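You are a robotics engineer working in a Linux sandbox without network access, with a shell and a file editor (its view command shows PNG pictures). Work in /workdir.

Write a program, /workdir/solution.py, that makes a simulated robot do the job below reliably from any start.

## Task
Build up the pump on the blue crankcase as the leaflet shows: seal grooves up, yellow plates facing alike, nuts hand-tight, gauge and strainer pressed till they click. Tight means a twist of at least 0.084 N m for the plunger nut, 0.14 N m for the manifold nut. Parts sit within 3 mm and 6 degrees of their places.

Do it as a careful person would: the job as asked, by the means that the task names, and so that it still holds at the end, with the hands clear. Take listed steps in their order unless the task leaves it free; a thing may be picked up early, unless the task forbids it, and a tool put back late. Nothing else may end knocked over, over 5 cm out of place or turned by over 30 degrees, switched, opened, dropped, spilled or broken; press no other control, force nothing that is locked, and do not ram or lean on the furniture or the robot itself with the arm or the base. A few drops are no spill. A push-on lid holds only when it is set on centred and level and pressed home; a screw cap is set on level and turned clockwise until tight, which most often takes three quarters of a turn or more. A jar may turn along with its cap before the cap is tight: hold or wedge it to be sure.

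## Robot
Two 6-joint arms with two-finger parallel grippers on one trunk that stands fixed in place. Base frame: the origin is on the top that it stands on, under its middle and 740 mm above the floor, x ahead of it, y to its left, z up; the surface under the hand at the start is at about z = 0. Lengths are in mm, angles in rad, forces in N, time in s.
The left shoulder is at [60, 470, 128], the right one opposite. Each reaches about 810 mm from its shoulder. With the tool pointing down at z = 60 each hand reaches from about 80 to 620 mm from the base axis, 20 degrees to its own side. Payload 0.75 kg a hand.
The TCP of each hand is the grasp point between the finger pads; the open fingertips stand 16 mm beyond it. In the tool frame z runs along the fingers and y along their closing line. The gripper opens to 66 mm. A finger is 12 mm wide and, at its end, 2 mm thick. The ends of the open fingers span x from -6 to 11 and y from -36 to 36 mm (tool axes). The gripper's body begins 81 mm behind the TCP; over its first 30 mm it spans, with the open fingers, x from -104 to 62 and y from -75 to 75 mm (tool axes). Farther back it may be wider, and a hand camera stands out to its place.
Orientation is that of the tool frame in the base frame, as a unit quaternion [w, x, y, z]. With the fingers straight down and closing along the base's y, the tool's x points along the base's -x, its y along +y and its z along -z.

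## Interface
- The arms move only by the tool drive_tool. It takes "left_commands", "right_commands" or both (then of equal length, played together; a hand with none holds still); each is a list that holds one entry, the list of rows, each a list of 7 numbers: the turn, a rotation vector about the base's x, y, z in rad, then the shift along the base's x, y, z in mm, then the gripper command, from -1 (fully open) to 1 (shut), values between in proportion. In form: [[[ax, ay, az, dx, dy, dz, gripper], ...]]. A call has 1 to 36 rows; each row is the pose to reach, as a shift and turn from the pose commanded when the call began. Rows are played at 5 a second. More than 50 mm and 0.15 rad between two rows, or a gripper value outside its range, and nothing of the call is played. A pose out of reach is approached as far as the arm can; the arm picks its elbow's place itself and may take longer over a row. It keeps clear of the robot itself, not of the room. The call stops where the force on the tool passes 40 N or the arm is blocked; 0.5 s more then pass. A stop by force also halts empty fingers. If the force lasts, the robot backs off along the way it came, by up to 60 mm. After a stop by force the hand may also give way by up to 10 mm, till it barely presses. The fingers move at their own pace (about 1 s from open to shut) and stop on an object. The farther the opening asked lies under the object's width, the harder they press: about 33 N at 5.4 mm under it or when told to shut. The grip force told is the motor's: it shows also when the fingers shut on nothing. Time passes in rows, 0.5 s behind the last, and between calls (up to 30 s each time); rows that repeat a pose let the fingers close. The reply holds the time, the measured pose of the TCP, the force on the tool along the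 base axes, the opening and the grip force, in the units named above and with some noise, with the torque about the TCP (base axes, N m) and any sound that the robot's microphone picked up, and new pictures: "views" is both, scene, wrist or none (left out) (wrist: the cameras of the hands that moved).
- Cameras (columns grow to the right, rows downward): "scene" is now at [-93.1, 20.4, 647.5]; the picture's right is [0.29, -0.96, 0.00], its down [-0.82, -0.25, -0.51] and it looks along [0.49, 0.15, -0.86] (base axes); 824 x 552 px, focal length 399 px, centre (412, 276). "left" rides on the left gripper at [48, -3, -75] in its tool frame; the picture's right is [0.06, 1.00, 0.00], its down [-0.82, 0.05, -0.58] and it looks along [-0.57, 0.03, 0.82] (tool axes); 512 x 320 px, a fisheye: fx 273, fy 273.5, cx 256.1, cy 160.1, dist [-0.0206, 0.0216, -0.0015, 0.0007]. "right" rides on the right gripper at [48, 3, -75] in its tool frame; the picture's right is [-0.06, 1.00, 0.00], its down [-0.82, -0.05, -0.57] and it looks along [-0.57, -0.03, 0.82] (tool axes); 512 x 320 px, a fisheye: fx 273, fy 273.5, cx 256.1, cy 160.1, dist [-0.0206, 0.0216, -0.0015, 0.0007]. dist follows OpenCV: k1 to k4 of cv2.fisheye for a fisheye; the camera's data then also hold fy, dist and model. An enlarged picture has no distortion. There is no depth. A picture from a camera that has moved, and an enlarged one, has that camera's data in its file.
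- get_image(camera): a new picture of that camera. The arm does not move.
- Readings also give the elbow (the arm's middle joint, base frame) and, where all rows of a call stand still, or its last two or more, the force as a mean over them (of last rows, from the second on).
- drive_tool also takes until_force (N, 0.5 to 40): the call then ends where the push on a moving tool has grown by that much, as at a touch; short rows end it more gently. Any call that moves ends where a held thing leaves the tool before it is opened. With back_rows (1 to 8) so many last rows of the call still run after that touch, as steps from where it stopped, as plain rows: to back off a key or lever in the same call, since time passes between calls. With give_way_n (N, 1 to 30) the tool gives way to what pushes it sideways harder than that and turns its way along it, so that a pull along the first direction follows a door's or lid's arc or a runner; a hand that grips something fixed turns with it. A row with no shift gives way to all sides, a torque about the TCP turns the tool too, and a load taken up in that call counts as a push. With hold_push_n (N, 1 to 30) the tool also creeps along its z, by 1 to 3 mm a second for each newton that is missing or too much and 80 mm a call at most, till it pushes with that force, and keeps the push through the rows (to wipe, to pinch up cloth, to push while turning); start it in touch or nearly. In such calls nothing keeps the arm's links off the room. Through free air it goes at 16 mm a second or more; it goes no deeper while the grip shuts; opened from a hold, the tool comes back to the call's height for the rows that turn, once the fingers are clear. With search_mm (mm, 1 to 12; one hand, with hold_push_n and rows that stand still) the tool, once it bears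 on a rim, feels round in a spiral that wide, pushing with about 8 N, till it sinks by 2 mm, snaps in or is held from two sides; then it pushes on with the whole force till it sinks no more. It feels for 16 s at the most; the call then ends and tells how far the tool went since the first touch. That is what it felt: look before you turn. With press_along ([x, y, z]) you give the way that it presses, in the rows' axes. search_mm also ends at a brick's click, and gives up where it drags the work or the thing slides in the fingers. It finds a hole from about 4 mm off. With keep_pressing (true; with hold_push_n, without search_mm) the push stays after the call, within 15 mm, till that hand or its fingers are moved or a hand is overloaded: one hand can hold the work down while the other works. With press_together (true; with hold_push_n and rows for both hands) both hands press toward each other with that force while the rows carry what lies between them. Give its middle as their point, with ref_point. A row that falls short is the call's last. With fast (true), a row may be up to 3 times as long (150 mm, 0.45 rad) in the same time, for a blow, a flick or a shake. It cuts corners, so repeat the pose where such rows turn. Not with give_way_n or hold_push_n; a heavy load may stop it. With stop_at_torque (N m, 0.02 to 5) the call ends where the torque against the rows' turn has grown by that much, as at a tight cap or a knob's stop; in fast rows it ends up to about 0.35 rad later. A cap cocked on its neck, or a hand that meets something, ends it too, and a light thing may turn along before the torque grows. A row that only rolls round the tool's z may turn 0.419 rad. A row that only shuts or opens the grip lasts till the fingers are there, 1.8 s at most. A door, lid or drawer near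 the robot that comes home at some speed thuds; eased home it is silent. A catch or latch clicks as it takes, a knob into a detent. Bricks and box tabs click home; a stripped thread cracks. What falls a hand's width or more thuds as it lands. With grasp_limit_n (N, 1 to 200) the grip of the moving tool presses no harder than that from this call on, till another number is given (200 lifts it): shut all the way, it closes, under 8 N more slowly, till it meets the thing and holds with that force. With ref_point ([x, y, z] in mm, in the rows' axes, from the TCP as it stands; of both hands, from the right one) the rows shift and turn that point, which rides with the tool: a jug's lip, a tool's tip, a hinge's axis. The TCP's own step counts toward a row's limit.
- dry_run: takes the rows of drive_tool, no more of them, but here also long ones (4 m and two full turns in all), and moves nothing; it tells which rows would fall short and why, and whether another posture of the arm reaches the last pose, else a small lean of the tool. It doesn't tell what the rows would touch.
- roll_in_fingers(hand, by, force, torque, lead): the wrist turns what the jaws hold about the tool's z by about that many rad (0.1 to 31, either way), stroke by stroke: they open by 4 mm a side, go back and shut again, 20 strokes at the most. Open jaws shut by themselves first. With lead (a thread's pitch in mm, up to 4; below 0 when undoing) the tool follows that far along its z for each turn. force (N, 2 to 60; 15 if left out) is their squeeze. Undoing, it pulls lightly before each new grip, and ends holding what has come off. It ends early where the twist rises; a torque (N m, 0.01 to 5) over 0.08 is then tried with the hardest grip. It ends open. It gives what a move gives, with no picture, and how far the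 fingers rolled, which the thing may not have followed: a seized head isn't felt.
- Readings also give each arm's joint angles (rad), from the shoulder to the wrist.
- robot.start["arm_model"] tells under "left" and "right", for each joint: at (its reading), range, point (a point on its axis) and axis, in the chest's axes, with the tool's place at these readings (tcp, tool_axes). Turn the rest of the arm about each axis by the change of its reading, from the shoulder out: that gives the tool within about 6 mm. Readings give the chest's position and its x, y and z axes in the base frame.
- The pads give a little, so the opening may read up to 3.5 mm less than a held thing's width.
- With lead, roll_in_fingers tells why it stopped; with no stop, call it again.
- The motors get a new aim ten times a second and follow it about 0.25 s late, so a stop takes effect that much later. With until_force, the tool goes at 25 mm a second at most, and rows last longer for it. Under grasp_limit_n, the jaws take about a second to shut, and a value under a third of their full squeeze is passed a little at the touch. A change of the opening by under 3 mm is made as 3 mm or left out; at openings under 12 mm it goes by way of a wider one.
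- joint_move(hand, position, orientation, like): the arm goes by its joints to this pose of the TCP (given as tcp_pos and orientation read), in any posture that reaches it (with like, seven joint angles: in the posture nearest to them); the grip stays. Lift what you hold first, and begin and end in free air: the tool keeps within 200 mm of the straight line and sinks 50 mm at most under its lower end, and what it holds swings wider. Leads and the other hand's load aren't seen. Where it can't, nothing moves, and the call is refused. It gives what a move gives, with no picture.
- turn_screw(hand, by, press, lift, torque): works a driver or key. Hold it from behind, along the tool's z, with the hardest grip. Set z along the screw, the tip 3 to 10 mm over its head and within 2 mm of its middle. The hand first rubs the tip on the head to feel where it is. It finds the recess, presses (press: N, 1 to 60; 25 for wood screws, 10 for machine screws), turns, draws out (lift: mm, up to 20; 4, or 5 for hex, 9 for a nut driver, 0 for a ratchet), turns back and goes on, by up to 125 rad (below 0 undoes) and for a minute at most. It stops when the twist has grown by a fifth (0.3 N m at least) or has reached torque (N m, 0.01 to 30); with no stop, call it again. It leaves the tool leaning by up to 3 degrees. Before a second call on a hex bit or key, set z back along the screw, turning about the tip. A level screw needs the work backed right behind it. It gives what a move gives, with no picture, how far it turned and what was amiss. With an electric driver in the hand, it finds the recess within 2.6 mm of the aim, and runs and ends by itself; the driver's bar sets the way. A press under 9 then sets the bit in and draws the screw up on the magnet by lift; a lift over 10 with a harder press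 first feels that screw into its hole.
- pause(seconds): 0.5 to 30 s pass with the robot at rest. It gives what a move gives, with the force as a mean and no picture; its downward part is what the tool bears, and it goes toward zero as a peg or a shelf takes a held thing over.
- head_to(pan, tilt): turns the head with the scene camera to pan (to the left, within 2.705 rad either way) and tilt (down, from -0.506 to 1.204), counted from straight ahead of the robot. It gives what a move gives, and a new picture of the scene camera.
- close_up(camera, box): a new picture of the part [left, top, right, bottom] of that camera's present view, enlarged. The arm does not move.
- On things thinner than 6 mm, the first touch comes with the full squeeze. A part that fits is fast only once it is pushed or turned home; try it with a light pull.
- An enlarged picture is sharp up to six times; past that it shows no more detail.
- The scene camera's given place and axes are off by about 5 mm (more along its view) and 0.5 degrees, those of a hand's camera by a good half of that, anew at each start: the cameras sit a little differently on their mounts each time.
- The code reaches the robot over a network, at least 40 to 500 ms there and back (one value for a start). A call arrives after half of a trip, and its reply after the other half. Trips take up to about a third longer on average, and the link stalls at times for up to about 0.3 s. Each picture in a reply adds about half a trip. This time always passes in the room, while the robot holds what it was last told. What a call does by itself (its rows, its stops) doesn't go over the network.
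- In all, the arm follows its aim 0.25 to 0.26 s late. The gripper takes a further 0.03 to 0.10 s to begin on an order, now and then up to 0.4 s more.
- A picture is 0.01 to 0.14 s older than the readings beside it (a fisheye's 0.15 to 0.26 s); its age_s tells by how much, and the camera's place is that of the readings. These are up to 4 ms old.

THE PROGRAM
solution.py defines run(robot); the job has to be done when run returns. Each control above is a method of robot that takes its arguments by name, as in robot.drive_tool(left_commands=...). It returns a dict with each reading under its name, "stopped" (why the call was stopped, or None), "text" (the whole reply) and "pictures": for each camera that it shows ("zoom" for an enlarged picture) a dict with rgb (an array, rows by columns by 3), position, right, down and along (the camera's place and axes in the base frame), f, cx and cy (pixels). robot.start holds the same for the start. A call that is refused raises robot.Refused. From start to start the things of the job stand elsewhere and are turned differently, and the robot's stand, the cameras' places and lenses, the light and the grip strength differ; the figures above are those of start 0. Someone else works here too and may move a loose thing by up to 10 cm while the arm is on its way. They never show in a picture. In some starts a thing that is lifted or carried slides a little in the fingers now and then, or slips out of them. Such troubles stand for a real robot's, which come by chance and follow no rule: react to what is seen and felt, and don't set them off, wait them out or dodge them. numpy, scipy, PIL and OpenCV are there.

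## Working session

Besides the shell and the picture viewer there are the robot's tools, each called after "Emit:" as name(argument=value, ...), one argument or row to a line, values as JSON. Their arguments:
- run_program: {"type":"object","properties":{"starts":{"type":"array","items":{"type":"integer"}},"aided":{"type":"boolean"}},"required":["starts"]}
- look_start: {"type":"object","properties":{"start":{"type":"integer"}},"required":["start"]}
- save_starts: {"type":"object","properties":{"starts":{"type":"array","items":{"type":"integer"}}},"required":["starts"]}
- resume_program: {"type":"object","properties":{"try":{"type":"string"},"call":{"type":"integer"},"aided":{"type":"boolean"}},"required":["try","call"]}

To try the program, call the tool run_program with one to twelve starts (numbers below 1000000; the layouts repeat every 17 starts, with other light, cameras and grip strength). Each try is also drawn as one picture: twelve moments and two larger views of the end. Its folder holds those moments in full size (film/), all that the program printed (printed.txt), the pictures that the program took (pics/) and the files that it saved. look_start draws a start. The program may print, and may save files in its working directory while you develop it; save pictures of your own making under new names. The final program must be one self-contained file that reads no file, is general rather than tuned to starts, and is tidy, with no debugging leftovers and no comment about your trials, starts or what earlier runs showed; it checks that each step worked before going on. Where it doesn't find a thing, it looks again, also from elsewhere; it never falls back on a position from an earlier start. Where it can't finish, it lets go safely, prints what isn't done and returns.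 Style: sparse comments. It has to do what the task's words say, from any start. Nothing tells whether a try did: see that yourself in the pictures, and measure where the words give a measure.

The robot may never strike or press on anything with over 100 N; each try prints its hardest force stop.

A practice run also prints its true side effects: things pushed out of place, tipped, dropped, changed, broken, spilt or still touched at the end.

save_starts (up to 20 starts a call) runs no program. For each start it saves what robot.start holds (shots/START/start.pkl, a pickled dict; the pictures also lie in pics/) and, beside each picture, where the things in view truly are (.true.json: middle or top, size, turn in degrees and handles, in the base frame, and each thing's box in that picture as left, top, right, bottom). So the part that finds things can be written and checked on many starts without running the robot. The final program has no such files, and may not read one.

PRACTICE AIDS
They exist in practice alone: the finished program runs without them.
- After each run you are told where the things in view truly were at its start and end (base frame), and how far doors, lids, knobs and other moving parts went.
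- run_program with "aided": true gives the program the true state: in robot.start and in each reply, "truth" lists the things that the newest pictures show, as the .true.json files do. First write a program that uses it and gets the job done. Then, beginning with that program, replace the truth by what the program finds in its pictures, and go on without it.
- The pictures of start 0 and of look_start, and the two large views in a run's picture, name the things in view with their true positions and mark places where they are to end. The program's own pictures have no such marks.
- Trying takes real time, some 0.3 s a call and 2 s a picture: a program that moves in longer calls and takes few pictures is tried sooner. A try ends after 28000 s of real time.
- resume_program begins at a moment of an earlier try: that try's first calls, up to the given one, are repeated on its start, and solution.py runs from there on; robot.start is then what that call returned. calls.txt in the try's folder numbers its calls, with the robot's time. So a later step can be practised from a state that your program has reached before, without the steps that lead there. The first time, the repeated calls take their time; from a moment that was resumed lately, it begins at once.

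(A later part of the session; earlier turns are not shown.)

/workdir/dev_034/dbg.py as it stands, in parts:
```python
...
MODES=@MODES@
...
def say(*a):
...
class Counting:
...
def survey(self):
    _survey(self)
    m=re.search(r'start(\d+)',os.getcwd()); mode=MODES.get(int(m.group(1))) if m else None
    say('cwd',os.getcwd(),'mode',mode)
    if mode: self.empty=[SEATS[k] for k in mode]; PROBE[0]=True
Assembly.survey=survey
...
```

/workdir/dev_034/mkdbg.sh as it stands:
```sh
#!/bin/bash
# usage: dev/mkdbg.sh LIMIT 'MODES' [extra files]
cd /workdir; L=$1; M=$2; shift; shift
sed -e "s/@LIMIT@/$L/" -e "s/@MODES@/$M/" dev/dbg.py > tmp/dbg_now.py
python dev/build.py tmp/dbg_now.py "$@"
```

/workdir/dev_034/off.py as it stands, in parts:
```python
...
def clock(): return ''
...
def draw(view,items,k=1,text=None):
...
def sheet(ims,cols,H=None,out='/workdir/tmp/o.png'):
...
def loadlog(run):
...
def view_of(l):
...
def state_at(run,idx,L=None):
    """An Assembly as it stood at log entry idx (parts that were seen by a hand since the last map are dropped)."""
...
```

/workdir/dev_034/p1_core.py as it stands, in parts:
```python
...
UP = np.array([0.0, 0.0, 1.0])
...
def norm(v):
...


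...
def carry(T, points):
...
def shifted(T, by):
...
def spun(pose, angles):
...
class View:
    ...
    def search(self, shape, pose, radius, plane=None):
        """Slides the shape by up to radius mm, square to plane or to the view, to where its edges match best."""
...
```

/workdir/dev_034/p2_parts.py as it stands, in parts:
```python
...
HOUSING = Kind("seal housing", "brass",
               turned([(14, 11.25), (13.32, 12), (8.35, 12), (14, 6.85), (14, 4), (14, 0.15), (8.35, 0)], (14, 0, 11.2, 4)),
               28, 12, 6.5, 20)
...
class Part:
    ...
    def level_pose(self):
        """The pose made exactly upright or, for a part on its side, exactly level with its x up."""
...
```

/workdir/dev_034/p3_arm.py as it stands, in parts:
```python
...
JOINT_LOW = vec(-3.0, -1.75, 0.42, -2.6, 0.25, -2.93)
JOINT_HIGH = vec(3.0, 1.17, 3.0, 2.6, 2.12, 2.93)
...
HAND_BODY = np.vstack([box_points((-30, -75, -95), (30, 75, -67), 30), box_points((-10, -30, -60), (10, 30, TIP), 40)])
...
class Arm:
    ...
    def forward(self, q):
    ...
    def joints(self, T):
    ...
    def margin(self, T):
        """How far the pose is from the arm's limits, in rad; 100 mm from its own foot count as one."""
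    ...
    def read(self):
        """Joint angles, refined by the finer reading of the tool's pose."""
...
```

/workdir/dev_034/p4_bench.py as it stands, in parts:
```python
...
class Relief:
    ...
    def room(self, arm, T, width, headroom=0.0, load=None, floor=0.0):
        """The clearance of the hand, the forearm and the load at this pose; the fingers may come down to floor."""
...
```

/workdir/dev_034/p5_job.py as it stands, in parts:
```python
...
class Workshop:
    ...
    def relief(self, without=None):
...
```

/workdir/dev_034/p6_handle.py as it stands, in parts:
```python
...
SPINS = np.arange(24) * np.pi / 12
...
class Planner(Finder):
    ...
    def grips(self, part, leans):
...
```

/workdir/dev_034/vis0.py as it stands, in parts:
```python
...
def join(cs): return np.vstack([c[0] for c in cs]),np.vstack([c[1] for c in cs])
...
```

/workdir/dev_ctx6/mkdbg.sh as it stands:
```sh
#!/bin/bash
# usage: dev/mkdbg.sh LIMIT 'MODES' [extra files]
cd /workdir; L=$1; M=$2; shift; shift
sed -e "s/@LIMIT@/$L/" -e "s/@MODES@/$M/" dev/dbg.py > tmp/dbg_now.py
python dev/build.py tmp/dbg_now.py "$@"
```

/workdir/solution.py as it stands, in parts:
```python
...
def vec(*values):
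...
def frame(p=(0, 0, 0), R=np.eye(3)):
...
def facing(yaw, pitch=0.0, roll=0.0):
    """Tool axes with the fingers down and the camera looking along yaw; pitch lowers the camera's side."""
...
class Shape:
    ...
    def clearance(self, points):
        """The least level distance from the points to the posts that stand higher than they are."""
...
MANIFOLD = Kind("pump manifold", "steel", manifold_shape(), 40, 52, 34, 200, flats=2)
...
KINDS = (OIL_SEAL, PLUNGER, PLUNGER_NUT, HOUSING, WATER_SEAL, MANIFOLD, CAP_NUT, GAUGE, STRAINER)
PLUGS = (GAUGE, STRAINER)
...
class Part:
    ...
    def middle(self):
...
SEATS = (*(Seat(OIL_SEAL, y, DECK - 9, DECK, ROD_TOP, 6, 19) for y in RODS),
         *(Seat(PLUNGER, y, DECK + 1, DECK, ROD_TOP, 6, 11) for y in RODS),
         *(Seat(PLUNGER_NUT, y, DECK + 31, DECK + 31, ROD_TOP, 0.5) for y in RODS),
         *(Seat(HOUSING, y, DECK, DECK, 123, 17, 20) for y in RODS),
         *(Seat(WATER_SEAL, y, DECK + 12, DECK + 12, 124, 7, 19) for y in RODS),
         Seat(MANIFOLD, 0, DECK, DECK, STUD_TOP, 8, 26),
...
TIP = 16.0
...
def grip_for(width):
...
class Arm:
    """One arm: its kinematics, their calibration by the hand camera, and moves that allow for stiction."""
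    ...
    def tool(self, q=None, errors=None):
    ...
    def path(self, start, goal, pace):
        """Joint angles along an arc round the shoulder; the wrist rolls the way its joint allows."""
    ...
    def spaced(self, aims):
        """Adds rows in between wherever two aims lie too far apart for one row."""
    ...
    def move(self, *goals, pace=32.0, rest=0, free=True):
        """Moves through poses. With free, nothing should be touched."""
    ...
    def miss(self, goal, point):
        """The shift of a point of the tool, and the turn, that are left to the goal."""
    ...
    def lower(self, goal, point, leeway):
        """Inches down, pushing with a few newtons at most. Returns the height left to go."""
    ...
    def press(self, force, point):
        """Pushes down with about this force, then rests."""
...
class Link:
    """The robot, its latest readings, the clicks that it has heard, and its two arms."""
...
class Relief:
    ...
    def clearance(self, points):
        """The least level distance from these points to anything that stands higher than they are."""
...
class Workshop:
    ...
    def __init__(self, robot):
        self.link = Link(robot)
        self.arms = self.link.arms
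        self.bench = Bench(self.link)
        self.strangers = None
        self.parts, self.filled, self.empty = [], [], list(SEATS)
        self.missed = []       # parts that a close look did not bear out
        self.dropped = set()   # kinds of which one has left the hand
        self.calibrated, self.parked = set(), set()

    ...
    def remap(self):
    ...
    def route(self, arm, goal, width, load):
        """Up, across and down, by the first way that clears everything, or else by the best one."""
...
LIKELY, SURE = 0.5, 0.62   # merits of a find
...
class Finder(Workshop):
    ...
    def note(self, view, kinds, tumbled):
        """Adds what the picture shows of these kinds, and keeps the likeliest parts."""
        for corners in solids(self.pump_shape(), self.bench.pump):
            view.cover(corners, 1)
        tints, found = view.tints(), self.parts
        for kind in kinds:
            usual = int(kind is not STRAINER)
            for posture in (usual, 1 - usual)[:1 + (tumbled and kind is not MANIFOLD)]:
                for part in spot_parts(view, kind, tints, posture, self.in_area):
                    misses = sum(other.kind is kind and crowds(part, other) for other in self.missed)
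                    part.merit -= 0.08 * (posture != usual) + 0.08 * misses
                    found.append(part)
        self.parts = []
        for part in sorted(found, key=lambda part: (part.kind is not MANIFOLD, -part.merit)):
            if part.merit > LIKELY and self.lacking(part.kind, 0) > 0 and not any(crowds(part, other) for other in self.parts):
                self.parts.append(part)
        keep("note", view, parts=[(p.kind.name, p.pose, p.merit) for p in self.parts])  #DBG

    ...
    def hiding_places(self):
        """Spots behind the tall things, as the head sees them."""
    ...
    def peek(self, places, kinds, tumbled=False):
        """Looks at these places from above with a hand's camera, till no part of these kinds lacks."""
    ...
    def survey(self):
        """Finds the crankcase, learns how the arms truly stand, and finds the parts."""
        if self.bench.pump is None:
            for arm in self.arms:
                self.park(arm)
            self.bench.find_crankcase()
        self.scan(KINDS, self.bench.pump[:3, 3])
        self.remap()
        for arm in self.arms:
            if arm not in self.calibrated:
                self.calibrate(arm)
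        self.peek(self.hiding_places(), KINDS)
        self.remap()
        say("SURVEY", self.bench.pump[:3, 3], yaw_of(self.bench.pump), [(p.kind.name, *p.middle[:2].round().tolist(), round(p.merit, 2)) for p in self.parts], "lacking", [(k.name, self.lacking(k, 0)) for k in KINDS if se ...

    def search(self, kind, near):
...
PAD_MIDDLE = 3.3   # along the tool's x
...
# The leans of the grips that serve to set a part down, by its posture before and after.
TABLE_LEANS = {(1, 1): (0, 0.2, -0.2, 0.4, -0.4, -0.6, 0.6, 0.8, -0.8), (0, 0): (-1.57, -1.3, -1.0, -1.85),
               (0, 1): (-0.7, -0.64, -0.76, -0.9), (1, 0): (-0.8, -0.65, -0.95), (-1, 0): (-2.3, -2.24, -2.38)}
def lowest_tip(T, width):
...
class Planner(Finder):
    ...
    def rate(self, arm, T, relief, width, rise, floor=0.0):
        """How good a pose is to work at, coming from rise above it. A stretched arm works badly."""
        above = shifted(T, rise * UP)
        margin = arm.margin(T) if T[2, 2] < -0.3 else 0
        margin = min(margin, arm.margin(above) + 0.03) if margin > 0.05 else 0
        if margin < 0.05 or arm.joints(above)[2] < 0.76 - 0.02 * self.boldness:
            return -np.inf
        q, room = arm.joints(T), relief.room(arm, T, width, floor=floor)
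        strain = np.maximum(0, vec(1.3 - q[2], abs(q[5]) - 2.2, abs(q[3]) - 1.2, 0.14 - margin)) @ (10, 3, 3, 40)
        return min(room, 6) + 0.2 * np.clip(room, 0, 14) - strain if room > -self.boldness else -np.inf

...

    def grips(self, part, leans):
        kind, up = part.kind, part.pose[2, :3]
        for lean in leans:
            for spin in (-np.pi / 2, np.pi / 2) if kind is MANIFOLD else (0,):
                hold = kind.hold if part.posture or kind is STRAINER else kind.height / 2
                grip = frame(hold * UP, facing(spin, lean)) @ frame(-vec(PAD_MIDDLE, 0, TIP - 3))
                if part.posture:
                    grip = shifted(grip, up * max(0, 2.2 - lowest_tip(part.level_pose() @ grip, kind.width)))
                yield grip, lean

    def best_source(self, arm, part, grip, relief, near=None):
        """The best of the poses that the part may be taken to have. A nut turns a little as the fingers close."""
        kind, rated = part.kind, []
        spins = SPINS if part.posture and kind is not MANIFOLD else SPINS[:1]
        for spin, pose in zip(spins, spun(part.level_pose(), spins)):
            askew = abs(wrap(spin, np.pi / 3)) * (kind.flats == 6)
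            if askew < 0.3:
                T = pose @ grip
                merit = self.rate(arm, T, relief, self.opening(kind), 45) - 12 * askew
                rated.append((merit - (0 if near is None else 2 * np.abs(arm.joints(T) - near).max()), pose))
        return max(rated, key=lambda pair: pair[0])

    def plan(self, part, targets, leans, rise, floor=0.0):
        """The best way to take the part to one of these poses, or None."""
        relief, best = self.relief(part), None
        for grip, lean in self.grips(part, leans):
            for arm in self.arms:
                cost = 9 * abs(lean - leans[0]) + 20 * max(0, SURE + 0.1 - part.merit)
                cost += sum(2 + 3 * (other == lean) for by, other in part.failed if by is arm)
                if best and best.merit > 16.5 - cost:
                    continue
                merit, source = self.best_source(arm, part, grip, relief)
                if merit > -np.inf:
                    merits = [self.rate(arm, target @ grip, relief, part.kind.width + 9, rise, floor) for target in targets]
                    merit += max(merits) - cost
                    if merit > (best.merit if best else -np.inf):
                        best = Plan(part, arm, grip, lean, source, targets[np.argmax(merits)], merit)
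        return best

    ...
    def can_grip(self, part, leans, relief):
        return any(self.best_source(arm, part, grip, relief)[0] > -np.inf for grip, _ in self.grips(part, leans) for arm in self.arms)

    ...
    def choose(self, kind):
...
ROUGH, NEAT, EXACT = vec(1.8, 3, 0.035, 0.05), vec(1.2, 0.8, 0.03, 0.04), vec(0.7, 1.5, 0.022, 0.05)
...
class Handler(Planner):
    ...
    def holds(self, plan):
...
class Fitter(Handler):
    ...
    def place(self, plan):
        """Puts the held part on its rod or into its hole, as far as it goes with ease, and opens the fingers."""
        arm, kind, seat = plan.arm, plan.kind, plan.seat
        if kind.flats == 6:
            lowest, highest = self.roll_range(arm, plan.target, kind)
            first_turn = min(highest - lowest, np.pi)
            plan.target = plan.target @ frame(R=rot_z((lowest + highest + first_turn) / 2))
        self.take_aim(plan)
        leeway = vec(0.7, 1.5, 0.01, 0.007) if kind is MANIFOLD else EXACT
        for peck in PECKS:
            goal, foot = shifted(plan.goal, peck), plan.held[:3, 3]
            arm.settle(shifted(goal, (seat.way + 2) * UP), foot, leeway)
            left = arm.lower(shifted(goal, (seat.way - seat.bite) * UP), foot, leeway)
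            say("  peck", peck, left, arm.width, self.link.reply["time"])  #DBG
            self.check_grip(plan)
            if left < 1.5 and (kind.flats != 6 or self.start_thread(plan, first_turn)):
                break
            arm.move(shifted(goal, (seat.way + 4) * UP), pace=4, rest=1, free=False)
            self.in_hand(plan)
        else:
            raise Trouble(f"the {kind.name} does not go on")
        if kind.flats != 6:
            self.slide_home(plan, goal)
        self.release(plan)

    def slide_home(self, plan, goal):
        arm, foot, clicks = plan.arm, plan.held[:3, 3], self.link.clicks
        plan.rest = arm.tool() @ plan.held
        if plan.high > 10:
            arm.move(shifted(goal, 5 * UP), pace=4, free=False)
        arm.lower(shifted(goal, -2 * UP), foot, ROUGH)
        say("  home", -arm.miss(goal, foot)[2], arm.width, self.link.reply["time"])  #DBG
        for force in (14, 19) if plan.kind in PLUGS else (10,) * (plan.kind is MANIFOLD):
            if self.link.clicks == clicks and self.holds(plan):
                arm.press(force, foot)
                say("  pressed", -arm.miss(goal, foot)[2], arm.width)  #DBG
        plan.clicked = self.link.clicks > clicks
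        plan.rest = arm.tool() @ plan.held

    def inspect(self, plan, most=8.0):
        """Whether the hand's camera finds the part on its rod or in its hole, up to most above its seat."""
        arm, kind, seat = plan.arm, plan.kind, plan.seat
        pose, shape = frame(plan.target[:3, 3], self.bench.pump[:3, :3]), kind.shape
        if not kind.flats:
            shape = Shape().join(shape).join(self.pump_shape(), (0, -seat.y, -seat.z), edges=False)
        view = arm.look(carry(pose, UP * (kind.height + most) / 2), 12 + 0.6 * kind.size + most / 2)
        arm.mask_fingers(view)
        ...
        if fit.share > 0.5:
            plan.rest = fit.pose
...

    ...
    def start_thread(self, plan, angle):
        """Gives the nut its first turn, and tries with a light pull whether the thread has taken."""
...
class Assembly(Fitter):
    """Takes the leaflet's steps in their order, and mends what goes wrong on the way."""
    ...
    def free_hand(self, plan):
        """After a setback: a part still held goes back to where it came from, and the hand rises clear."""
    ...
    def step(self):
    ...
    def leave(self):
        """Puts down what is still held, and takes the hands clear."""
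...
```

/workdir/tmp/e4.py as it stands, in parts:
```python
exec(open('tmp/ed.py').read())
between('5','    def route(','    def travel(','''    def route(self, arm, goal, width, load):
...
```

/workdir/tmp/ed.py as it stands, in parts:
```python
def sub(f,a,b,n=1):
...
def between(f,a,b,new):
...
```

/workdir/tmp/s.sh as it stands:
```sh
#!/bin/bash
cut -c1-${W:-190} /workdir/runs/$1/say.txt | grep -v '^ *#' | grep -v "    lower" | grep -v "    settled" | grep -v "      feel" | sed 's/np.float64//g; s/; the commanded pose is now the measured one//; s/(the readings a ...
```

View /workdir/runs/034_start22/film.png

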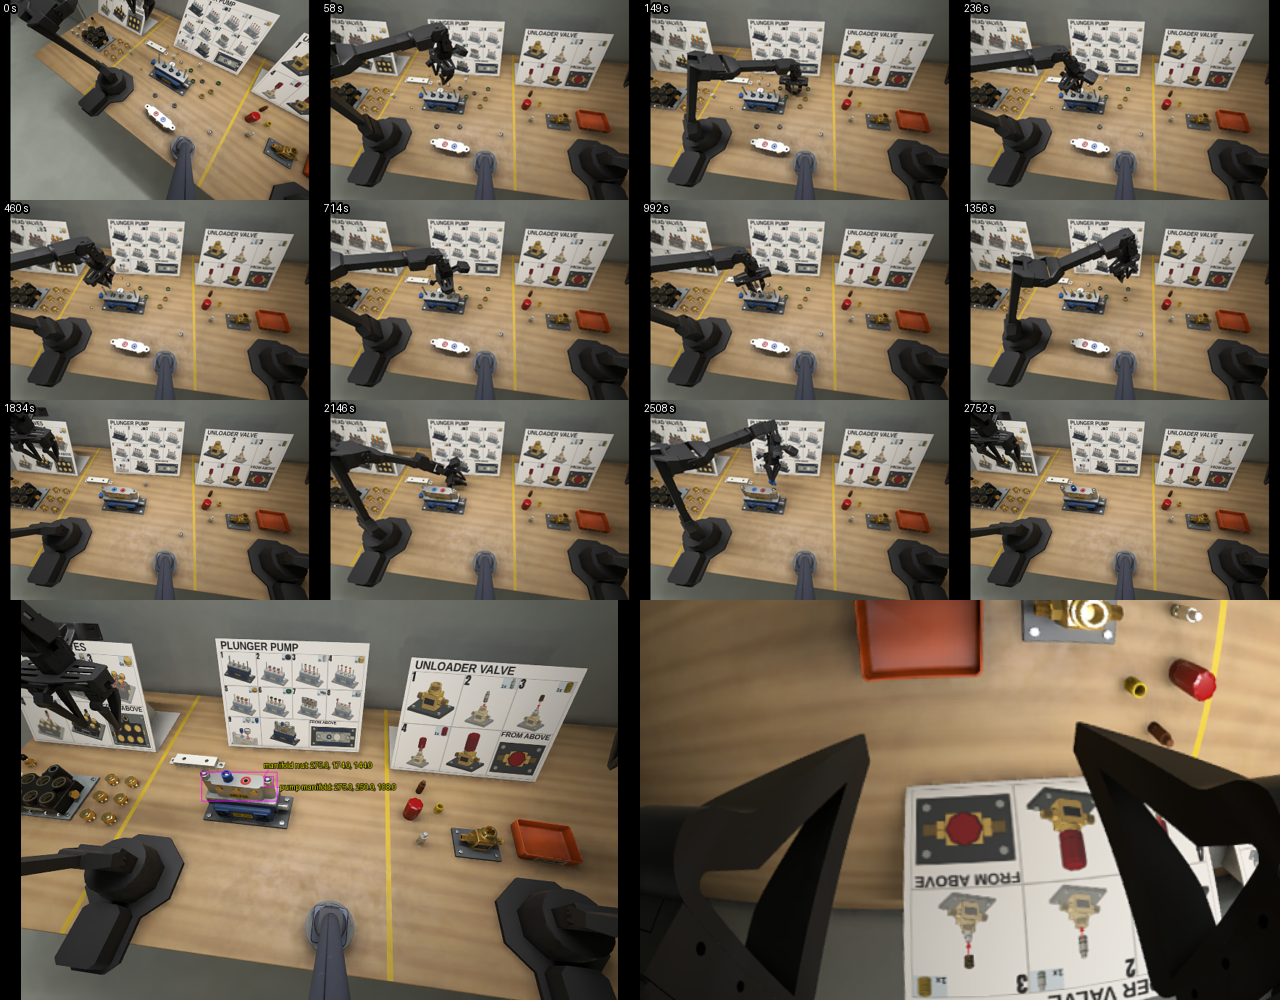

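```bash
cd /workdir; python - <<'E'
import re,glob
for r in sorted(glob.glob('runs/03[24]_start*')):
    out=[];on=False
    for l in open(r+'/say.txt'):
        if l.startswith('PLAN'): on=('gauge' in l or 'strainer' in l) and '-> [' not in l; out+=[' |',l.split()[1][0]+l.split('lean')[0].split()[-1][0]+l.split('lean')[1].split()[0]]*on
        if not on: continue
        if l.startswith('  peck'): out.append('p%.1f'%float(l.split(')')[-1].split()[0]))
        if l.startswith('  home'): out.append('h%.1f'%float(l.split()[1]))
        if l.startswith('  pressed'): out.append('P%.1f'%float(l.split()[1]))
        if l.startswith('  after tamp'): out.append('T%.1f'%float(l.split()[2]))
        if 'heard' in l: out.append(re.search(r'heard: (\w+)',l)[1])
        if l.startswith('  seated'): out.append('v%.1f(%.2f)'%(float(l.split(']')[0].split()[-1]),float(l.split(']')[1].split()[0])))
    if out: print(r[5:],' '.join(out)[:190])
E
for s in 18 21 24 31; do echo == $s; tmp/s.sh 034_start$s | grep -B7 -A5 -E "^TROUBLE.*(not in the hand|left the tool)" | cut -c1-150; done
```

```text
032_start11  | sl-0.9 p-2.8 h1.0 snap P0.4 v2.6(0.58)  | gl0 p0.6 h0.1 snap P-0.7 v-0.4(0.84)
032_start12  | sl-1.05 p-5.5 h1.6 snap P-0.1 v1.1(0.52)  | gl0 p2.1 p0.5 h0.8 snap P-0.4 v-0.1(0.86)
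032_start13  | sl-1.05 p0.7 h-0.6 snap P-1.7 v-0.5(0.55)  | gl0.2 p0.8 h9.4 P0.6 snap P-4.0 v-0.1(0.89)
032_start15  | sl-0.9 p-0.3 h1.4 snap P0.3 v0.8(0.60)  | gl-0.4 p0.7 h1.1 snap P-0.1 v0.3(0.90)
032_start16  | sl-1.05 p-1.0 h1.0 snap P0.2 v1.2(0.63)  | gl0 p0.1 h0.6 snap P-0.3 v-0.1(0.84)
032_start4  | sl-1.2 p2.0 p-0.4 h1.7 snap P0.3 v0.4(0.59)  | gl0  | gl0.2  | gl-0.2  | gl0.4  | gr0.4 p-0.4 h8.5 P0.7 snap P-1.2 v-0.5(0.93)
032_start8  | sl-0.9 p-1.6 h0.9 P0.9 P0.9 v2.2(0.56) T0.7 T0.8 v-2.6(0.28)  | gl0 p-0.4 h1.2 snap P-0.4 v0.0(0.85)
034_start17  | sr-1.05 p0.9 h9.7 P9.0 P-2.2 v0.3(0.63) snap T-0.8 v-0.2(0.64)  | gl0 p-3.0 h1.1 snap P-0.0 v0.2(0.90)
034_start18  | sl-1.2 p-2.7 h1.0 snap P-0.2 v0.1(0.67)  | gl0 p0.1 h0.4 snap P-0.5 v-1.1(0.27) v5.7(0.26)
034_start20  | sl-1.2 p-3.1 h1.3 snap P0.2 v0.7(0.60)  | gl0 p-2.3 h0.6 snap P-0.5 v-0.2(0.87)
034_start21  | sl-1.2 p-0.1 h1.5 snap P0.1 v-0.0(0.59)  | gl0 p0.5 h1.1 snap P-1.0 v0.1(0.77)
034_start22  | sl-0.9 p-1.1 snap h0.3 v1.4(0.51)  | gl-0.4 thud
034_start23  | sr-1.05 p-0.5 h0.8 snap P-0.2 v0.7(0.59)  | gr0.2 p0.9 h10.6 P10.5 P8.8 thud v8.5(0.10) v19.2(0.17) T-30.6 v7.7(0.19) v7.9(0.18) v19.7(0.14)  | gl0.4  | gl0.4
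034_start24  | sl-0.9 p-0.2 h2.4 snap P1.5 v1.8(0.58)  | gl0 p0.5 h0.5 snap P-0.6 v-0.0(0.94)
034_start25  | sl-0.9 p1.9 p3.2 p-4.2 h0.8 snap P-0.1 v0.2(0.65)  | gl0 p0.5 h0.3 snap P-0.9 v-0.8(0.78)
034_start26  | sl-0.9 p-1.1 h1.5 snap P0.1 v-0.8(0.61)  | gl0.4 p-0.2 h0.3 snap P-1.3 v-0.9(0.94)
034_start27  | sl-0.9 p1.2 h0.9 snap P-0.2 v0.3(0.58)  | gl0.4 p1.2 h9.3 P0.1 snap P-2.7 v-0.7(0.90)
034_start31  | sl-1.05 p0.6 h-0.5 snap P-1.6 v-0.1(0.53)  | gl0 p-0.5 h0.5 snap P-0.9 v-0.5(0.78)
== 18
  see plunger nut [187.97  59.33   0.52] moved [ 0.28  0.22 -0.14] 0.842
  shut 12.4 24.0 [ 0.91  0.71 -0.05] 866.6
  held [ 2.81  0.11 19.59] change [ 1.18  0.11 -1.11  0.18 -1.27 -0.2 ] 0.862 12.4
  pump [ 0.08  0.2   0.    0.1  -0.08  0.01] 0.986 198.183
    NOT settled 8 [ -0.77  -0.34   2.64   0.95 -22.1   -2.77]
  peck (0, 0, 0) -0.144 12.4 892.5
  STOPPED 465 drive_tool stopped in row 8 (left hand): the held thing left the tool
TROUBLE the plunger nut is not in the hand 895.1 [wall 689 cpu 80]
  seated [0.27 0.24 6.51] 0.851 103.007
  range -4.272 1.128 left 6.514
  stroke 0 0.34 -3.14 left 5.82 None 12.4 [ 0.12 -0.13  1.28] 914.3
  seated [-0.25 -0.17  7.51] 0.836 98.673
  stroke 1 -0.0 -3.14 left 5.88 None 12.4 [-0.61 -0.47  0.66] 931.5
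== 21
  see manifold nut [ 317.28 -113.94   -0.97] moved [0.33 0.08 0.1 ] 0.671
  shut 18.4 25.7 [-0.39  0.74 -0.38] 1917.3
  held [ 3.49 -0.14 18.74] change [-0.95 -0.15  1.25  0.16  0.55  0.06] 0.598 18.4
  pump [ 0.27 -0.29  0.71  0.08 -0.11 -0.03] 0.943 145.209
  peck (0, 0, 0) 0.79 18.4 1935.1
  first turn 3.142 at -1.558 pull 6.302 18.6 [-5.4, -12.6, -15.3]
  STOPPED 1033 drive_tool stopped in row 3 (right hand): the held thing left the tool
TROUBLE the manifold nut is not in the hand 1945.5 [wall 1331 cpu 127]
  seated [-0.26  0.43  6.82] 0.691 80.183
  range -4.27 1.13 left 6.821
  stroke 0 0.07 -3.14 left 6.18 None 18.4 [ 1.73 -0.19 -0.39] 1970.7
  seated [0.06 0.43 6.24] 0.737 83.337
  stroke 1 0.0 -3.14 left 4.62 None 18.6 [-0.13  0.68  0.52] 1988.8
== 24
  held [ 4.65 -0.05 19.52] change [-1.13 -0.05  0.63  0.09  0.    0.02] 0.69 18.1
  down [164.86   2.83   0.  ] target [165.   0.   0.]
PLAN manifold nut [164.84   2.72   9.65] -> -76.0 left lean 0 merit 14.842 bold 0 t 2032.8 [wall 1449 cpu 155]
  see manifold nut [163.61   5.31   0.02] moved [-1.25  2.47  0.02] 0.642
  see manifold nut [163.65   5.52   0.54] moved [0.04 0.21 0.51] 0.691
  shut 18.2 27.1 [ 0.09 -0.19 -0.33] 2067.1
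  STOPPED 1126 drive_tool stopped in row 1 (left hand): the held thing left the tool
TROUBLE the left arm was stopped in row 1 (left hand): the held thing left the tool 2070.8 [wall 1471 cpu 161]
SEARCH [159.24   5.25   0.  ] [('manifold nut', 148.0, 7.0, 1, (0.89)), ('manifold nut', 493.0, -171.0, 1, (0.78))] lacking 0 2084.1
PLAN manifold nut [148.4    7.26   9.55] -> -76.0 left lean 0 merit 14.842 bold 0 t 2084.1 [wall 1481 cpu 164]
  see manifold nut [148.96   7.32   0.7 ] moved [0.56 0.06 0.8 ] 0.6
  reversed 0.6 72.575 -> 0.486 34.011
  see manifold nut [149.5    7.04  -0.44] moved [ 0.54 -0.28 -1.13] 0.61
== 31
  see water seal [ 204.5  -326.85    0.72] moved [-0.83  0.08  0.41] 0.846
  shut 17.7 4.2 [ 0.88  1.16 -0.17] 1990.4
  held [ 3.27  0.01 23.4 ] change [ 3.43 -0.   -2.06 -0.12  6.56 -0.08] 0.831 17.7
  pump [ 0.46  0.22 -0.06  0.1  -0.52  0.14] 0.977 66.465
  STOPPED 894 drive_tool stopped in row 3 (right hand): the held thing left the tool
    NOT settled 0 [ -1.79  -4.5    4.55 133.15 -46.57   5.29]
  peck (0, 0, 0) 4.08 0.0 2010.8
TROUBLE the water seal is not in the hand 2010.8 [wall 1279 cpu 121]
  seated [ 0.37 -0.64  0.1 ] 0.73 78.057
  seated [ 0.62 -0.82  0.46] 0.815 87.217
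  before tamp -0.403 17.9
    press 10 [-0.2, -0.4, 20.4] [270.69  51.08 120.68] 0
  after tamp -0.58 18.2
```

```bash
cd /workdir; python - <<'E'
exec(open('/workdir/dev/off.py').read())
for s,n in ((22,30),(23,30)):
    L=loadlog(f'034_start{s}')
    i0=max(i for i,l in enumerate(L) if l['tag']=='held'); N=[i for i in range(i0,len(L)) if L[i]['tag']=='note'][:n]
    print(s,N[0],N[-1],[ (i,[(p[1][:3,3].round().tolist(),round(float(p[2]),2)) for p in L[i]['parts']]) for i in N if L[i]['parts']][:4])
    ims=[draw(view_of(L[i]),[],1,'%d'%i) for i in N if L[i]['q'] is not None][:10]
    sheet(ims,5,250,f'/workdir/tmp/g{s}.png')
a,b=cv2.imread('/workdir/tmp/g22.png'),cv2.imread('/workdir/tmp/g23.png'); cv2.imwrite('/workdir/tmp/o.png',np.vstack([a,b]))
E
```

```text
22 175 201 [(198, [([304.0, 348.0, 19.0], 0.54)]), (199, [([304.0, 348.0, 19.0], 0.54)]), (200, [([304.0, 348.0, 19.0], 0.54)]), (201, [([304.0, 348.0, 19.0], 0.54)])]
23 167 198 [(181, [([463.0, 232.0, 0.0], 0.62)]), (182, [([463.0, 232.0, 0.0], 0.62)]), (183, [([463.0, 232.0, 0.0], 0.62)]), (184, [([463.0, 232.0, 0.0], 0.62)])]
```

View /workdir/tmp/o.png

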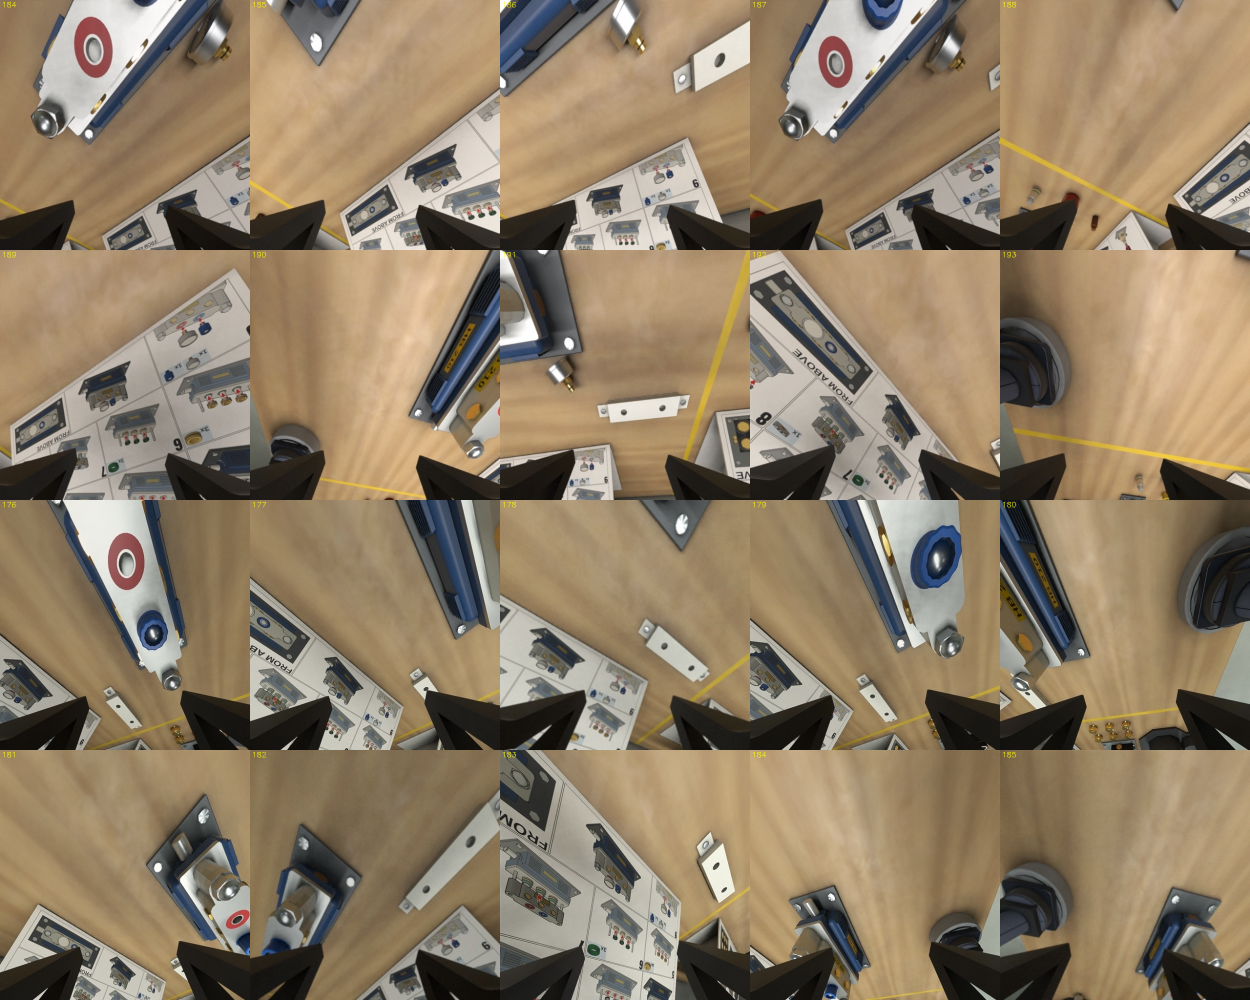

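```bash
cd /workdir
cat > tmp/t10.py <<'E'
exec(open('/workdir/dev/off.py').read())
L=loadlog('034_start19'); job=state_at('034_start19',len(L)-1,L); part=[p for p in job.parts if p.kind is HOUSING][0]; arm=job.arms[1]; relief=job.relief(part)
print(part.middle,arm.errors*np.r_[[1e3]*10,1,1,1,1e3,1e3,1e3,1,1,1])
rows=[]
for grip,lean in job.grips(part,(0,.2,-.2,.4,-.4,.6,-.6,.8,-.8)):
    for spin,pose in zip(SPINS,spun(part.level_pose(),SPINS)):
        T=pose@grip; q=arm.joints(T); body=carry(arm.forward(q),HAND_BODY); d=np.linalg.norm(body[:,:2]-arm.shoulder[:2],axis=1); k=np.argmin(np.maximum(d-108,body[:,2]-170))
        rows.append((arm.margin(T),lean,spin,q,min((q-JOINT_LOW).min(),(JOINT_HIGH-q).min()),d[k],HAND_BODY[k],arm.margin(shifted(T,45*UP)),relief.room(arm,T,39)))
for r in sorted(rows,key=lambda r:-r[0])[:8]: print(*[np.round(x,2) for x in r])
E
python tmp/t10.py; grep -n "refus\|own\|108" dev/x*.py dev/e*.py | head -5; ls runs | grep -c . ; grep -l "itself\|own " runs/0[0-2]*/printed.txt | head
```

```text
[  77.68 -348.01    5.97] [  3.62   6.7  -12.13   7.46  -7.23 -55.52   0.12  -0.4   -1.05   1.1    0.9    0.2    0.08  -4.16   1.66  -0.89  -2.91  -1.86  -0.17]
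0.05 -0.8 1.57 [ 1.45  0.21  2.38 -0.04  1.36  0.03] 0.62 113.48 [10.  0. 16.] 0.05 -100.0
0.05 -0.6 1.57 [ 1.45  0.04  2.49 -0.03  1.23  0.03] 0.51 112.55 [10.  0. 16.] 0.05 5.0
0.04 -0.4 1.57 [ 1.44 -0.14  2.59 -0.03  1.1   0.02] 0.41 112.06 [10.  0. 16.] 0.04 5.0
0.03 -0.8 1.31 [1.31 0.2  2.39 0.05 1.36 0.1 ] 0.61 111.05 [ 10. -30.  16.] 0.03 -100.0
0.02 -0.2 1.57 [ 1.43 -0.32  2.71 -0.02  0.97  0.  ] 0.29 110.4 [ 30.  15. -67.] 0.03 5.0
0.02 -0.6 1.31 [1.32 0.04 2.49 0.04 1.23 0.11] 0.51 109.95 [ 10. -30.  16.] 0.02 4.0
0.01 -0.4 1.31 [ 1.33 -0.14  2.6   0.04  1.1   0.13] 0.4 109.36 [ 10. -30.  16.] 0.02 4.0
-0.0 -0.2 1.31 [ 1.36 -0.32  2.71  0.02  0.97  0.16] 0.29 107.84 [ 30. -15. -67.] 0.0 3.0
dev/x3.py:24:    arm.move(at(pump,seat.z-3),pace=2,free=False); rep('down')
dev/xb.py:33:            w.set_down(part,plan,w.pick(part,plan))
dev/e1.py:4:        b.move(h,[P[0],P[1],300],down(0)); b.move(h,P,down(0))
dev/e1.py:5:        q0=ik(h,np.array(P,float),down(0))
dev/e1.py:10:        b.move(h,[300,470 if h=='left' else -470,300],down(0))
74
```

```bash
cd /workdir; cat > tmp/e5.py <<'E'
exec(open('tmp/ed.py').read())
between('6','    def grips(','    def best_source(','''    def grips(self, part, leans):
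        """The tool's poses in the part's frame, each with its lean and its cost. A wide part on its side may be taken aslant."""
        kind, up = part.kind, part.pose[2, :3]
        hold = kind.hold if part.posture or kind in PLUGS else kind.height / 2
        for lean in leans:
            if part.posture:
                spins = [(spin, 0) for spin in ((-np.pi / 2, np.pi / 2) if kind is MANIFOLD else (0,))]
            else:
                spins = [(np.pi * (lean > 0) + roll, abs(roll)) for roll in (0, 0.35, -0.35)[:1 + 2 * (kind.width > 20)]]
            for spin, roll in spins:
                grip = frame(hold * UP, facing(spin, lean)) @ frame(-vec(PAD_MIDDLE, 0, TIP - 3))
                if not roll:
                    grip = shifted(grip, up * max(0, 2.2 - lowest_tip(part.level_pose() @ grip, kind.width)))
                yield grip, lean, 9 * abs(abs(lean) - abs(leans[0])) + 20 * roll

''')
sub('6','''        for grip, lean in self.grips(part, leans):
            for arm in self.arms:
                cost = 9 * abs(lean - leans[0]) + 20 * max(0, SURE + 0.1 - part.merit)
''','''        for grip, lean, awkward in self.grips(part, leans):
            for arm in self.arms:
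                cost = awkward + 20 * max(0, SURE + 0.1 - part.merit)
''')
sub('6','for grip, _ in self.grips(part, leans) for arm','for grip, *_ in self.grips(part, leans) for arm')
sub('6','(0, 0): (-1.57, -1.3, -1.0, -1.85),','\n               (0, 0): (-1.57, 1.57, -1.3, 1.85, -1.85, 1.3, -1.0, 2.15),')
sub('6','''        margin = min(margin, arm.margin(above) + 0.03) if margin > 0.05 else 0
        if margin < 0.05 or arm.joints(above)[2] < 0.76 - 0.02 * self.boldness:''','''        margin = min(margin, arm.margin(above) + 0.03) if margin > 0 else 0
        if margin < 0.05 - 0.003 * self.boldness or arm.joints(above)[2] < 0.76 - 0.02 * self.boldness:''')
sub('7','''            if left < 1.5 and (kind.flats != 6 or self.start_thread(plan, first_turn)):
                break''','''            if left < 1.5 and (self.start_thread(plan, first_turn) if kind.flats == 6 else self.slide_home(plan, goal)):
                break''')
sub('7','''        if kind.flats != 6:
            self.slide_home(plan, goal)
''','')
between('7','    def slide_home(','    def inspect(','''    def slide_home(self, plan, goal):
        """Takes the part on down; presses plugs and the manifold. Returns False if a plug sticks in the mouth of its port."""
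        arm, kind, foot, clicks = plan.arm, plan.kind, plan.held[:3, 3], self.link.clicks
        plan.rest = arm.tool() @ plan.held
        if plan.high > 10 and kind not in PLUGS:
            arm.move(shifted(goal, 5 * UP), pace=4, free=False)
        arm.lower(shifted(goal, -2 * UP), foot, ROUGH)
        say("  home", -arm.miss(goal, foot)[2], arm.width, self.link.reply["time"])  #DBG
        for force in (14, 19) if kind in PLUGS else (10,) * (kind is MANIFOLD):
            if self.link.clicks == clicks and self.holds(plan):
                arm.press(force, foot)
                say("  pressed", -arm.miss(goal, foot)[2], arm.width)  #DBG
        plan.clicked, plan.rest = self.link.clicks > clicks, arm.tool() @ plan.held
        if kind in PLUGS and not plan.clicked and plan.high > 4:
            plan.rest = None
        return plan.rest is not None

''')
sub('5','        self.strangers = None\n','        self.strangers = self.fixtures = None   # what is no part of the job: as last seen, and as at first\n')
sub('5','''                    part.merit -= 0.08 * (posture != usual) + 0.08 * misses
''','''                    on_fixture = kind in self.dropped and self.fixtures.clearance(part.middle[None] * (1, 1, 0) + 5 * UP) < 0
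                    part.merit -= 0.08 * (posture != usual) + 0.08 * misses + 0.3 * on_fixture
''')
sub('5','''        self.peek(self.hiding_places(), KINDS)
        self.remap()
''','''        self.peek(self.hiding_places(), KINDS)
        self.remap()
        self.fixtures = self.strangers
''')
E
python tmp/e5.py; cat > dev/drop.py <<'E'


# drop test harness
TRUTH=[None]
_keep=keep
def keep(tag,view,**kw): _keep(tag,view,truth=TRUTH[0],victim=VICTIM[0],**kw)
VICTIM=[None]; FUSE=[None]
_ask=Link.ask
def ask(self,control,**a):
    r=_ask(self,control,**a)
    if control in('close_up','get_image'): TRUTH[0]=r.get('truth')
    return r
Link.ask=ask
_play=Arm.play
def play(self,aims,grips=None,**o):
    if FUSE[0] is not None and self.grip>.99 and grips is None:
        if FUSE[0]<len(aims):
            n=FUSE[0]; FUSE[0]=None; a=(aims+aims[-1:]*3)[:n+3]; w=self.width
            _play(self,a,[1.0]*n+[grip_for(min(66,w+12))]*3); _play(self,[a[-1]]*3,[1.0]*3)
            say('INJECTED drop at',self.tool()[:3,3]); return 'stopped: the held thing left the tool'
        FUSE[0]-=len(aims)
    return _play(self,aims,grips,**o)
Arm.play=play
Assembly.note=note
OTHERS=[]
_nc=Assembly.next_carry
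def next_carry(self,parts,seats): return _nc(self,[p for p in parts if p not in OTHERS],seats[:1])
Assembly.next_carry=next_carry
class Enough(Exception): pass
_bring=Assembly.bring; ARMED=[None]
def bring(self,plan,by):
    if ARMED[0] is not None:
        n=len(plan.arm.spaced([q for a,b in zip([plan.arm.tool()]+(r:=self.route(plan.arm,shifted(plan.goal,by),plan.arm.width,carry(plan.held,plan.kind.hull))),r) for q in plan.arm.path(a,b,32.)]))
        FUSE[0]=int(ARMED[0]*n); ARMED[0]=None
    _bring(self,plan,by)
    if plan.seat and plan.kind.flats==6: raise Enough
Assembly.bring=bring
def drops(robot):
    job=Assembly(robot); job.survey(); job.surveyed=True
    start=int(re.search(r'start(\d+)',os.getcwd()).group(1)); rng=np.random.default_rng(start); rod=start%3
    order=[rod,3+rod,6+rod,9+rod,12+rod,15,18,19,16]
    if start in MODES: order=MODES[start]; job.empty=list(SEATS)
    for k in order:
        seat=SEATS[k]; kind=seat.kind; VICTIM[0]=kind.name; mine=[p for p in job.parts if p.kind is kind]
        job.empty=[seat]+[s for s in SEATS if s.kind is kind and s is not seat][:len(mine)-1]; OTHERS[:]=[]
        if not mine: continue
        try: victim=job.choose(kind).part
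        except Trouble as t: say('RESULT',kind.name,'cannot start',t); continue
        OTHERS[:]=[p for p in mine if p is not victim]; ARMED[0]=None if kind is MANIFOLD or start in MODES else rng.uniform(0,.9)
        job.searches=0; why=[]; t0=job.link.reply['time']; res='FAILED'
        for n in range(9):
            try:
                job.step()
                if seat in job.filled: res='placed'; break
            except Enough: res='brought'; break
            except Trouble as t:
                say('TROUBLE',t,job.link.reply['time'],clock()); why.append(str(t)[-28:])
                if job.searches>=2 and 'gripped' in str(t) or 'found' in str(t) or why[-2:]==[why[-1]]*2 and 'gripped' in str(t): break
        say('RESULT',kind.name,res,round(job.link.reply['time']-t0),why); ARMED[0]=FUSE[0]=None
        if job.under_way:
            try: job.free_hand(job.under_way)
            except Trouble as t: say('cleanup',t)
            job.under_way=None
        job.lost_near=None
    job.leave()
def run(robot):
    r=Counting(robot)
    try: drops(r)
    except SystemExit: pass
    except Exception: say(traceback.format_exc()); print(traceback.format_exc()[-1500:])
    say('END calls',r.n,clock())
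    print(' '.join(l.split('[')[0][7:].strip()+';' for l in open('say.txt') if l.startswith(('RESULT','WALL'))))
E
sed -i 's/^    if mode: self.empty=/    if mode and "drops" not in globals(): self.empty=/' dev/dbg.py; dev/mkdbg.sh 2400 '{36:[9,10,11]}' dev/drop.py; python -c "exec(open('/workdir/solution.py').read())"; python - <<'E'
exec(open('/workdir/dev/off.py').read())
def say(*a): print(*a)
L=loadlog('034_start19'); job=state_at('034_start19',len(L)-1,L); job.link.reply=dict(job.link.reply); job.choose(HOUSING)
E
timeout 300 python tmp/t8.py | paste - - - | cut -c1-150
```

```text
PLAN seal housing [  77.68 -348.01    5.97] -> [165.   0.   0.] right lean -0.6 merit 5.420059634660316 bold 3 t 0.0 
oil seal -1 -1	    PLAN oil seal [164.46 364.5    4.49] -> [162.75 -26.1   12.  ] left lean -2.3	    t 8.1
oil seal 0 0	    PLAN oil seal [164.46 364.5   12.  ] -> [168.9  -27.75  12.  ] left lean 2.15	    t 2.1
ceramic plunger -1 -1	    PLAN ceramic plunger [418.41 121.12  15.  ] -> [172.5  -87.99   8.  ] right lean -2.24	    t 1.4
ceramic plunger 0 0	    PLAN ceramic plunger [418.42 121.12   8.  ] -> -42.0 left lean -0.9	    t 0.5
plunger nut -1 -1	    PLAN plunger nut [393.03 174.97   6.4 ] -> [146.85  65.46   6.5 ] left lean -2.3	    t 2.3
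plunger nut 0 0	    PLAN plunger nut [393.03 174.97   6.5 ] -> [168.15 -24.54   6.5 ] left lean -1.57	    t 13.4
seal housing -1 -1	    PLAN seal housing [436.29 -41.69   5.97] -> [165. -39.  14.] right lean -2.24	    t 2.1
seal housing 0 0	    PLAN seal housing [436.29 -41.69  14.  ] -> 42.0 left lean -0.9	    t 1.9
water seal -1 -1	    PLAN water seal [380.7   25.36   4.68] -> [136.2   -4.49  12.  ] right lean -2.24	    t 1.9
water seal 0 0	    PLAN water seal [380.7   25.36  12.  ] -> -42.0 left lean -0.9	    t 0.5
manifold nut -1 -1	    PLAN manifold nut [ 144.57 -130.61    9.72] -> [145.18  68.36   9.5 ] left lean -2.3	    t 1.9
manifold nut 0 0	    PLAN manifold nut [ 144.58 -130.61    9.5 ] -> [165. -30.   0.] left lean -0.7	    t 1.3
gauge -1 -1	    PLAN gauge [161.37 264.39  22.76] -> [168.75 -40.51  19.5 ] left lean -2.24	    t 9.2
gauge 0 0	    PLAN gauge [161.37 264.39  19.5 ] -> -21 left lean -0.9	    t 0.4Traceback (most recent call last):
  File "/workdir/dev/build.py", line 10, in <module>
    compile(src,'solution.py','exec')
    ~~~~~~~^^^^^^^^^^^^^^^^^^^^^^^^^^
  File "solution.py", line 2126
SyntaxError: assignment expression cannot be used in a comprehension iterable expression
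```

```bash
cd /workdir; python - <<'E'
exec(open('tmp/ed.py').read())
between('dev/drop.py','        n=len(plan.arm.spaced','        FUSE[0]=int','''        r=self.route(plan.arm,shifted(plan.goal,by),plan.arm.width,carry(plan.held,plan.kind.hull))
        n=len([q for a,b in zip([plan.arm.tool()]+r,r) for q in plan.arm.path(a,b,32.)])
''')
E
dev/mkdbg.sh 2400 '{36:[9,10,11]}' dev/drop.py; python -c "exec(open('/workdir/solution.py').read())"
cat > tmp/sum.py <<'E'
# per run: for each nut the last twist minus baseline (cNm) and how it ended; heights; snaps
import sys,re,glob
for r in sorted(glob.glob(f'/workdir/runs/{sys.argv[1]}_start*'),key=lambda r:int(r.split('start')[1])):
    nuts=[];H=[];ex=[];end='';snaps=0;tr=[];stops=0
    for l in open(r+'/say.txt'):
        if l.startswith('PLAN'): ex=[]
        if l.startswith('      feel'): w=l.split(); ex.append(float(w[2])-float(w[-1]))
        if l.startswith('  stroke'): end='T' if ' tight ' in l else 'S'
        if 'heard' in l: snaps+='snap' in l or 'click' in l; tr+=['thud']*('thud' in l)+['CRACK']*('crack' in l)
        if 'STOPPED' in l and 'force' in l: tr.append('force')
        if l.startswith('TROUBLE'): tr.append(l[12:].split(' [')[0][-30:].rsplit(' ',1)[0])
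        if l.startswith('DONE'):
            h=float(l.split('high')[1].split()[0]); H.append(h)
            if 'nut' in l: nuts.append('%d%s'%(100*max(ex),end))
    print(r.split('_')[-1],len(H),'nuts',' '.join(nuts),'high %.1f..%.1f'%(min(H or [0]),max(H or [0])),'snaps',snaps,tr[:5])
E
python tmp/sum.py 034; python - <<'E'
exec(open('/workdir/dev/off.py').read())
ims=[]
for s in (18,17,20,21,24,25,26,27,31):
    L=loadlog(f'034_start{s}'); l=[l for l in L if l['tag']=='seated'][-1 if s!=18 else -2]; ims.append(draw(view_of(l),[],1,str(s)))
sheet(ims,9,140)
E
```

```text
2166 lines
start17 20 nuts 27T 23T 17S 32T 37T high -1.5..1.9 snaps 2 ['nger is not where it was']
start18 20 nuts 24T 25T 28T 42T 31T high -1.2..1.6 snaps 2 ['nger is not where it was', 'r nut is not in the hand']
start19 11 nuts 22T 24T 20T high -2.2..1.5 snaps 0 [' housing can be gripped', ' housing can be gripped', ' housing can be gripped', ' housing can be gripped', ' housing can be gripped']
start20 20 nuts 24T 22T 24T 29T 28T high -1.4..1.7 snaps 2 ['left arm falls short']
start21 20 nuts 21T 19S 20T 36T 38T high -1.3..1.6 snaps 2 [' nut is not in the hand']
start22 19 nuts 28T 21T 17S 30T 48T high -1.8..1.7 snaps 1 ['force', 'nut is not where it was', 'thud', 'is now the measured one', 'thud']
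start23 19 nuts 21T 28T 21T 29T 46T high -1.9..1.5 snaps 1 ['thud', 'auge is not at its seat', 'uge is not where it was', 'uge is not where it was', 'auge can be gripped']
start24 20 nuts 26T 23T 14S 27T 31T high -2.0..1.8 snaps 2 ['seal is not where it was', 'is now the measured one']
start25 20 nuts 21T 28T 27T 28T 31T high -2.5..2.1 snaps 2 []
start26 20 nuts 25T 26T 26T 27T 44T high -2.1..1.4 snaps 2 []
start27 20 nuts 28T 22T 22T 30T 48T high -0.9..1.9 snaps 2 []
start31 20 nuts 22T 25T 24T 34T 27T high -1.8..2.5 snaps 2 ['seal is not where it was', 'seal is not in the hand']
```

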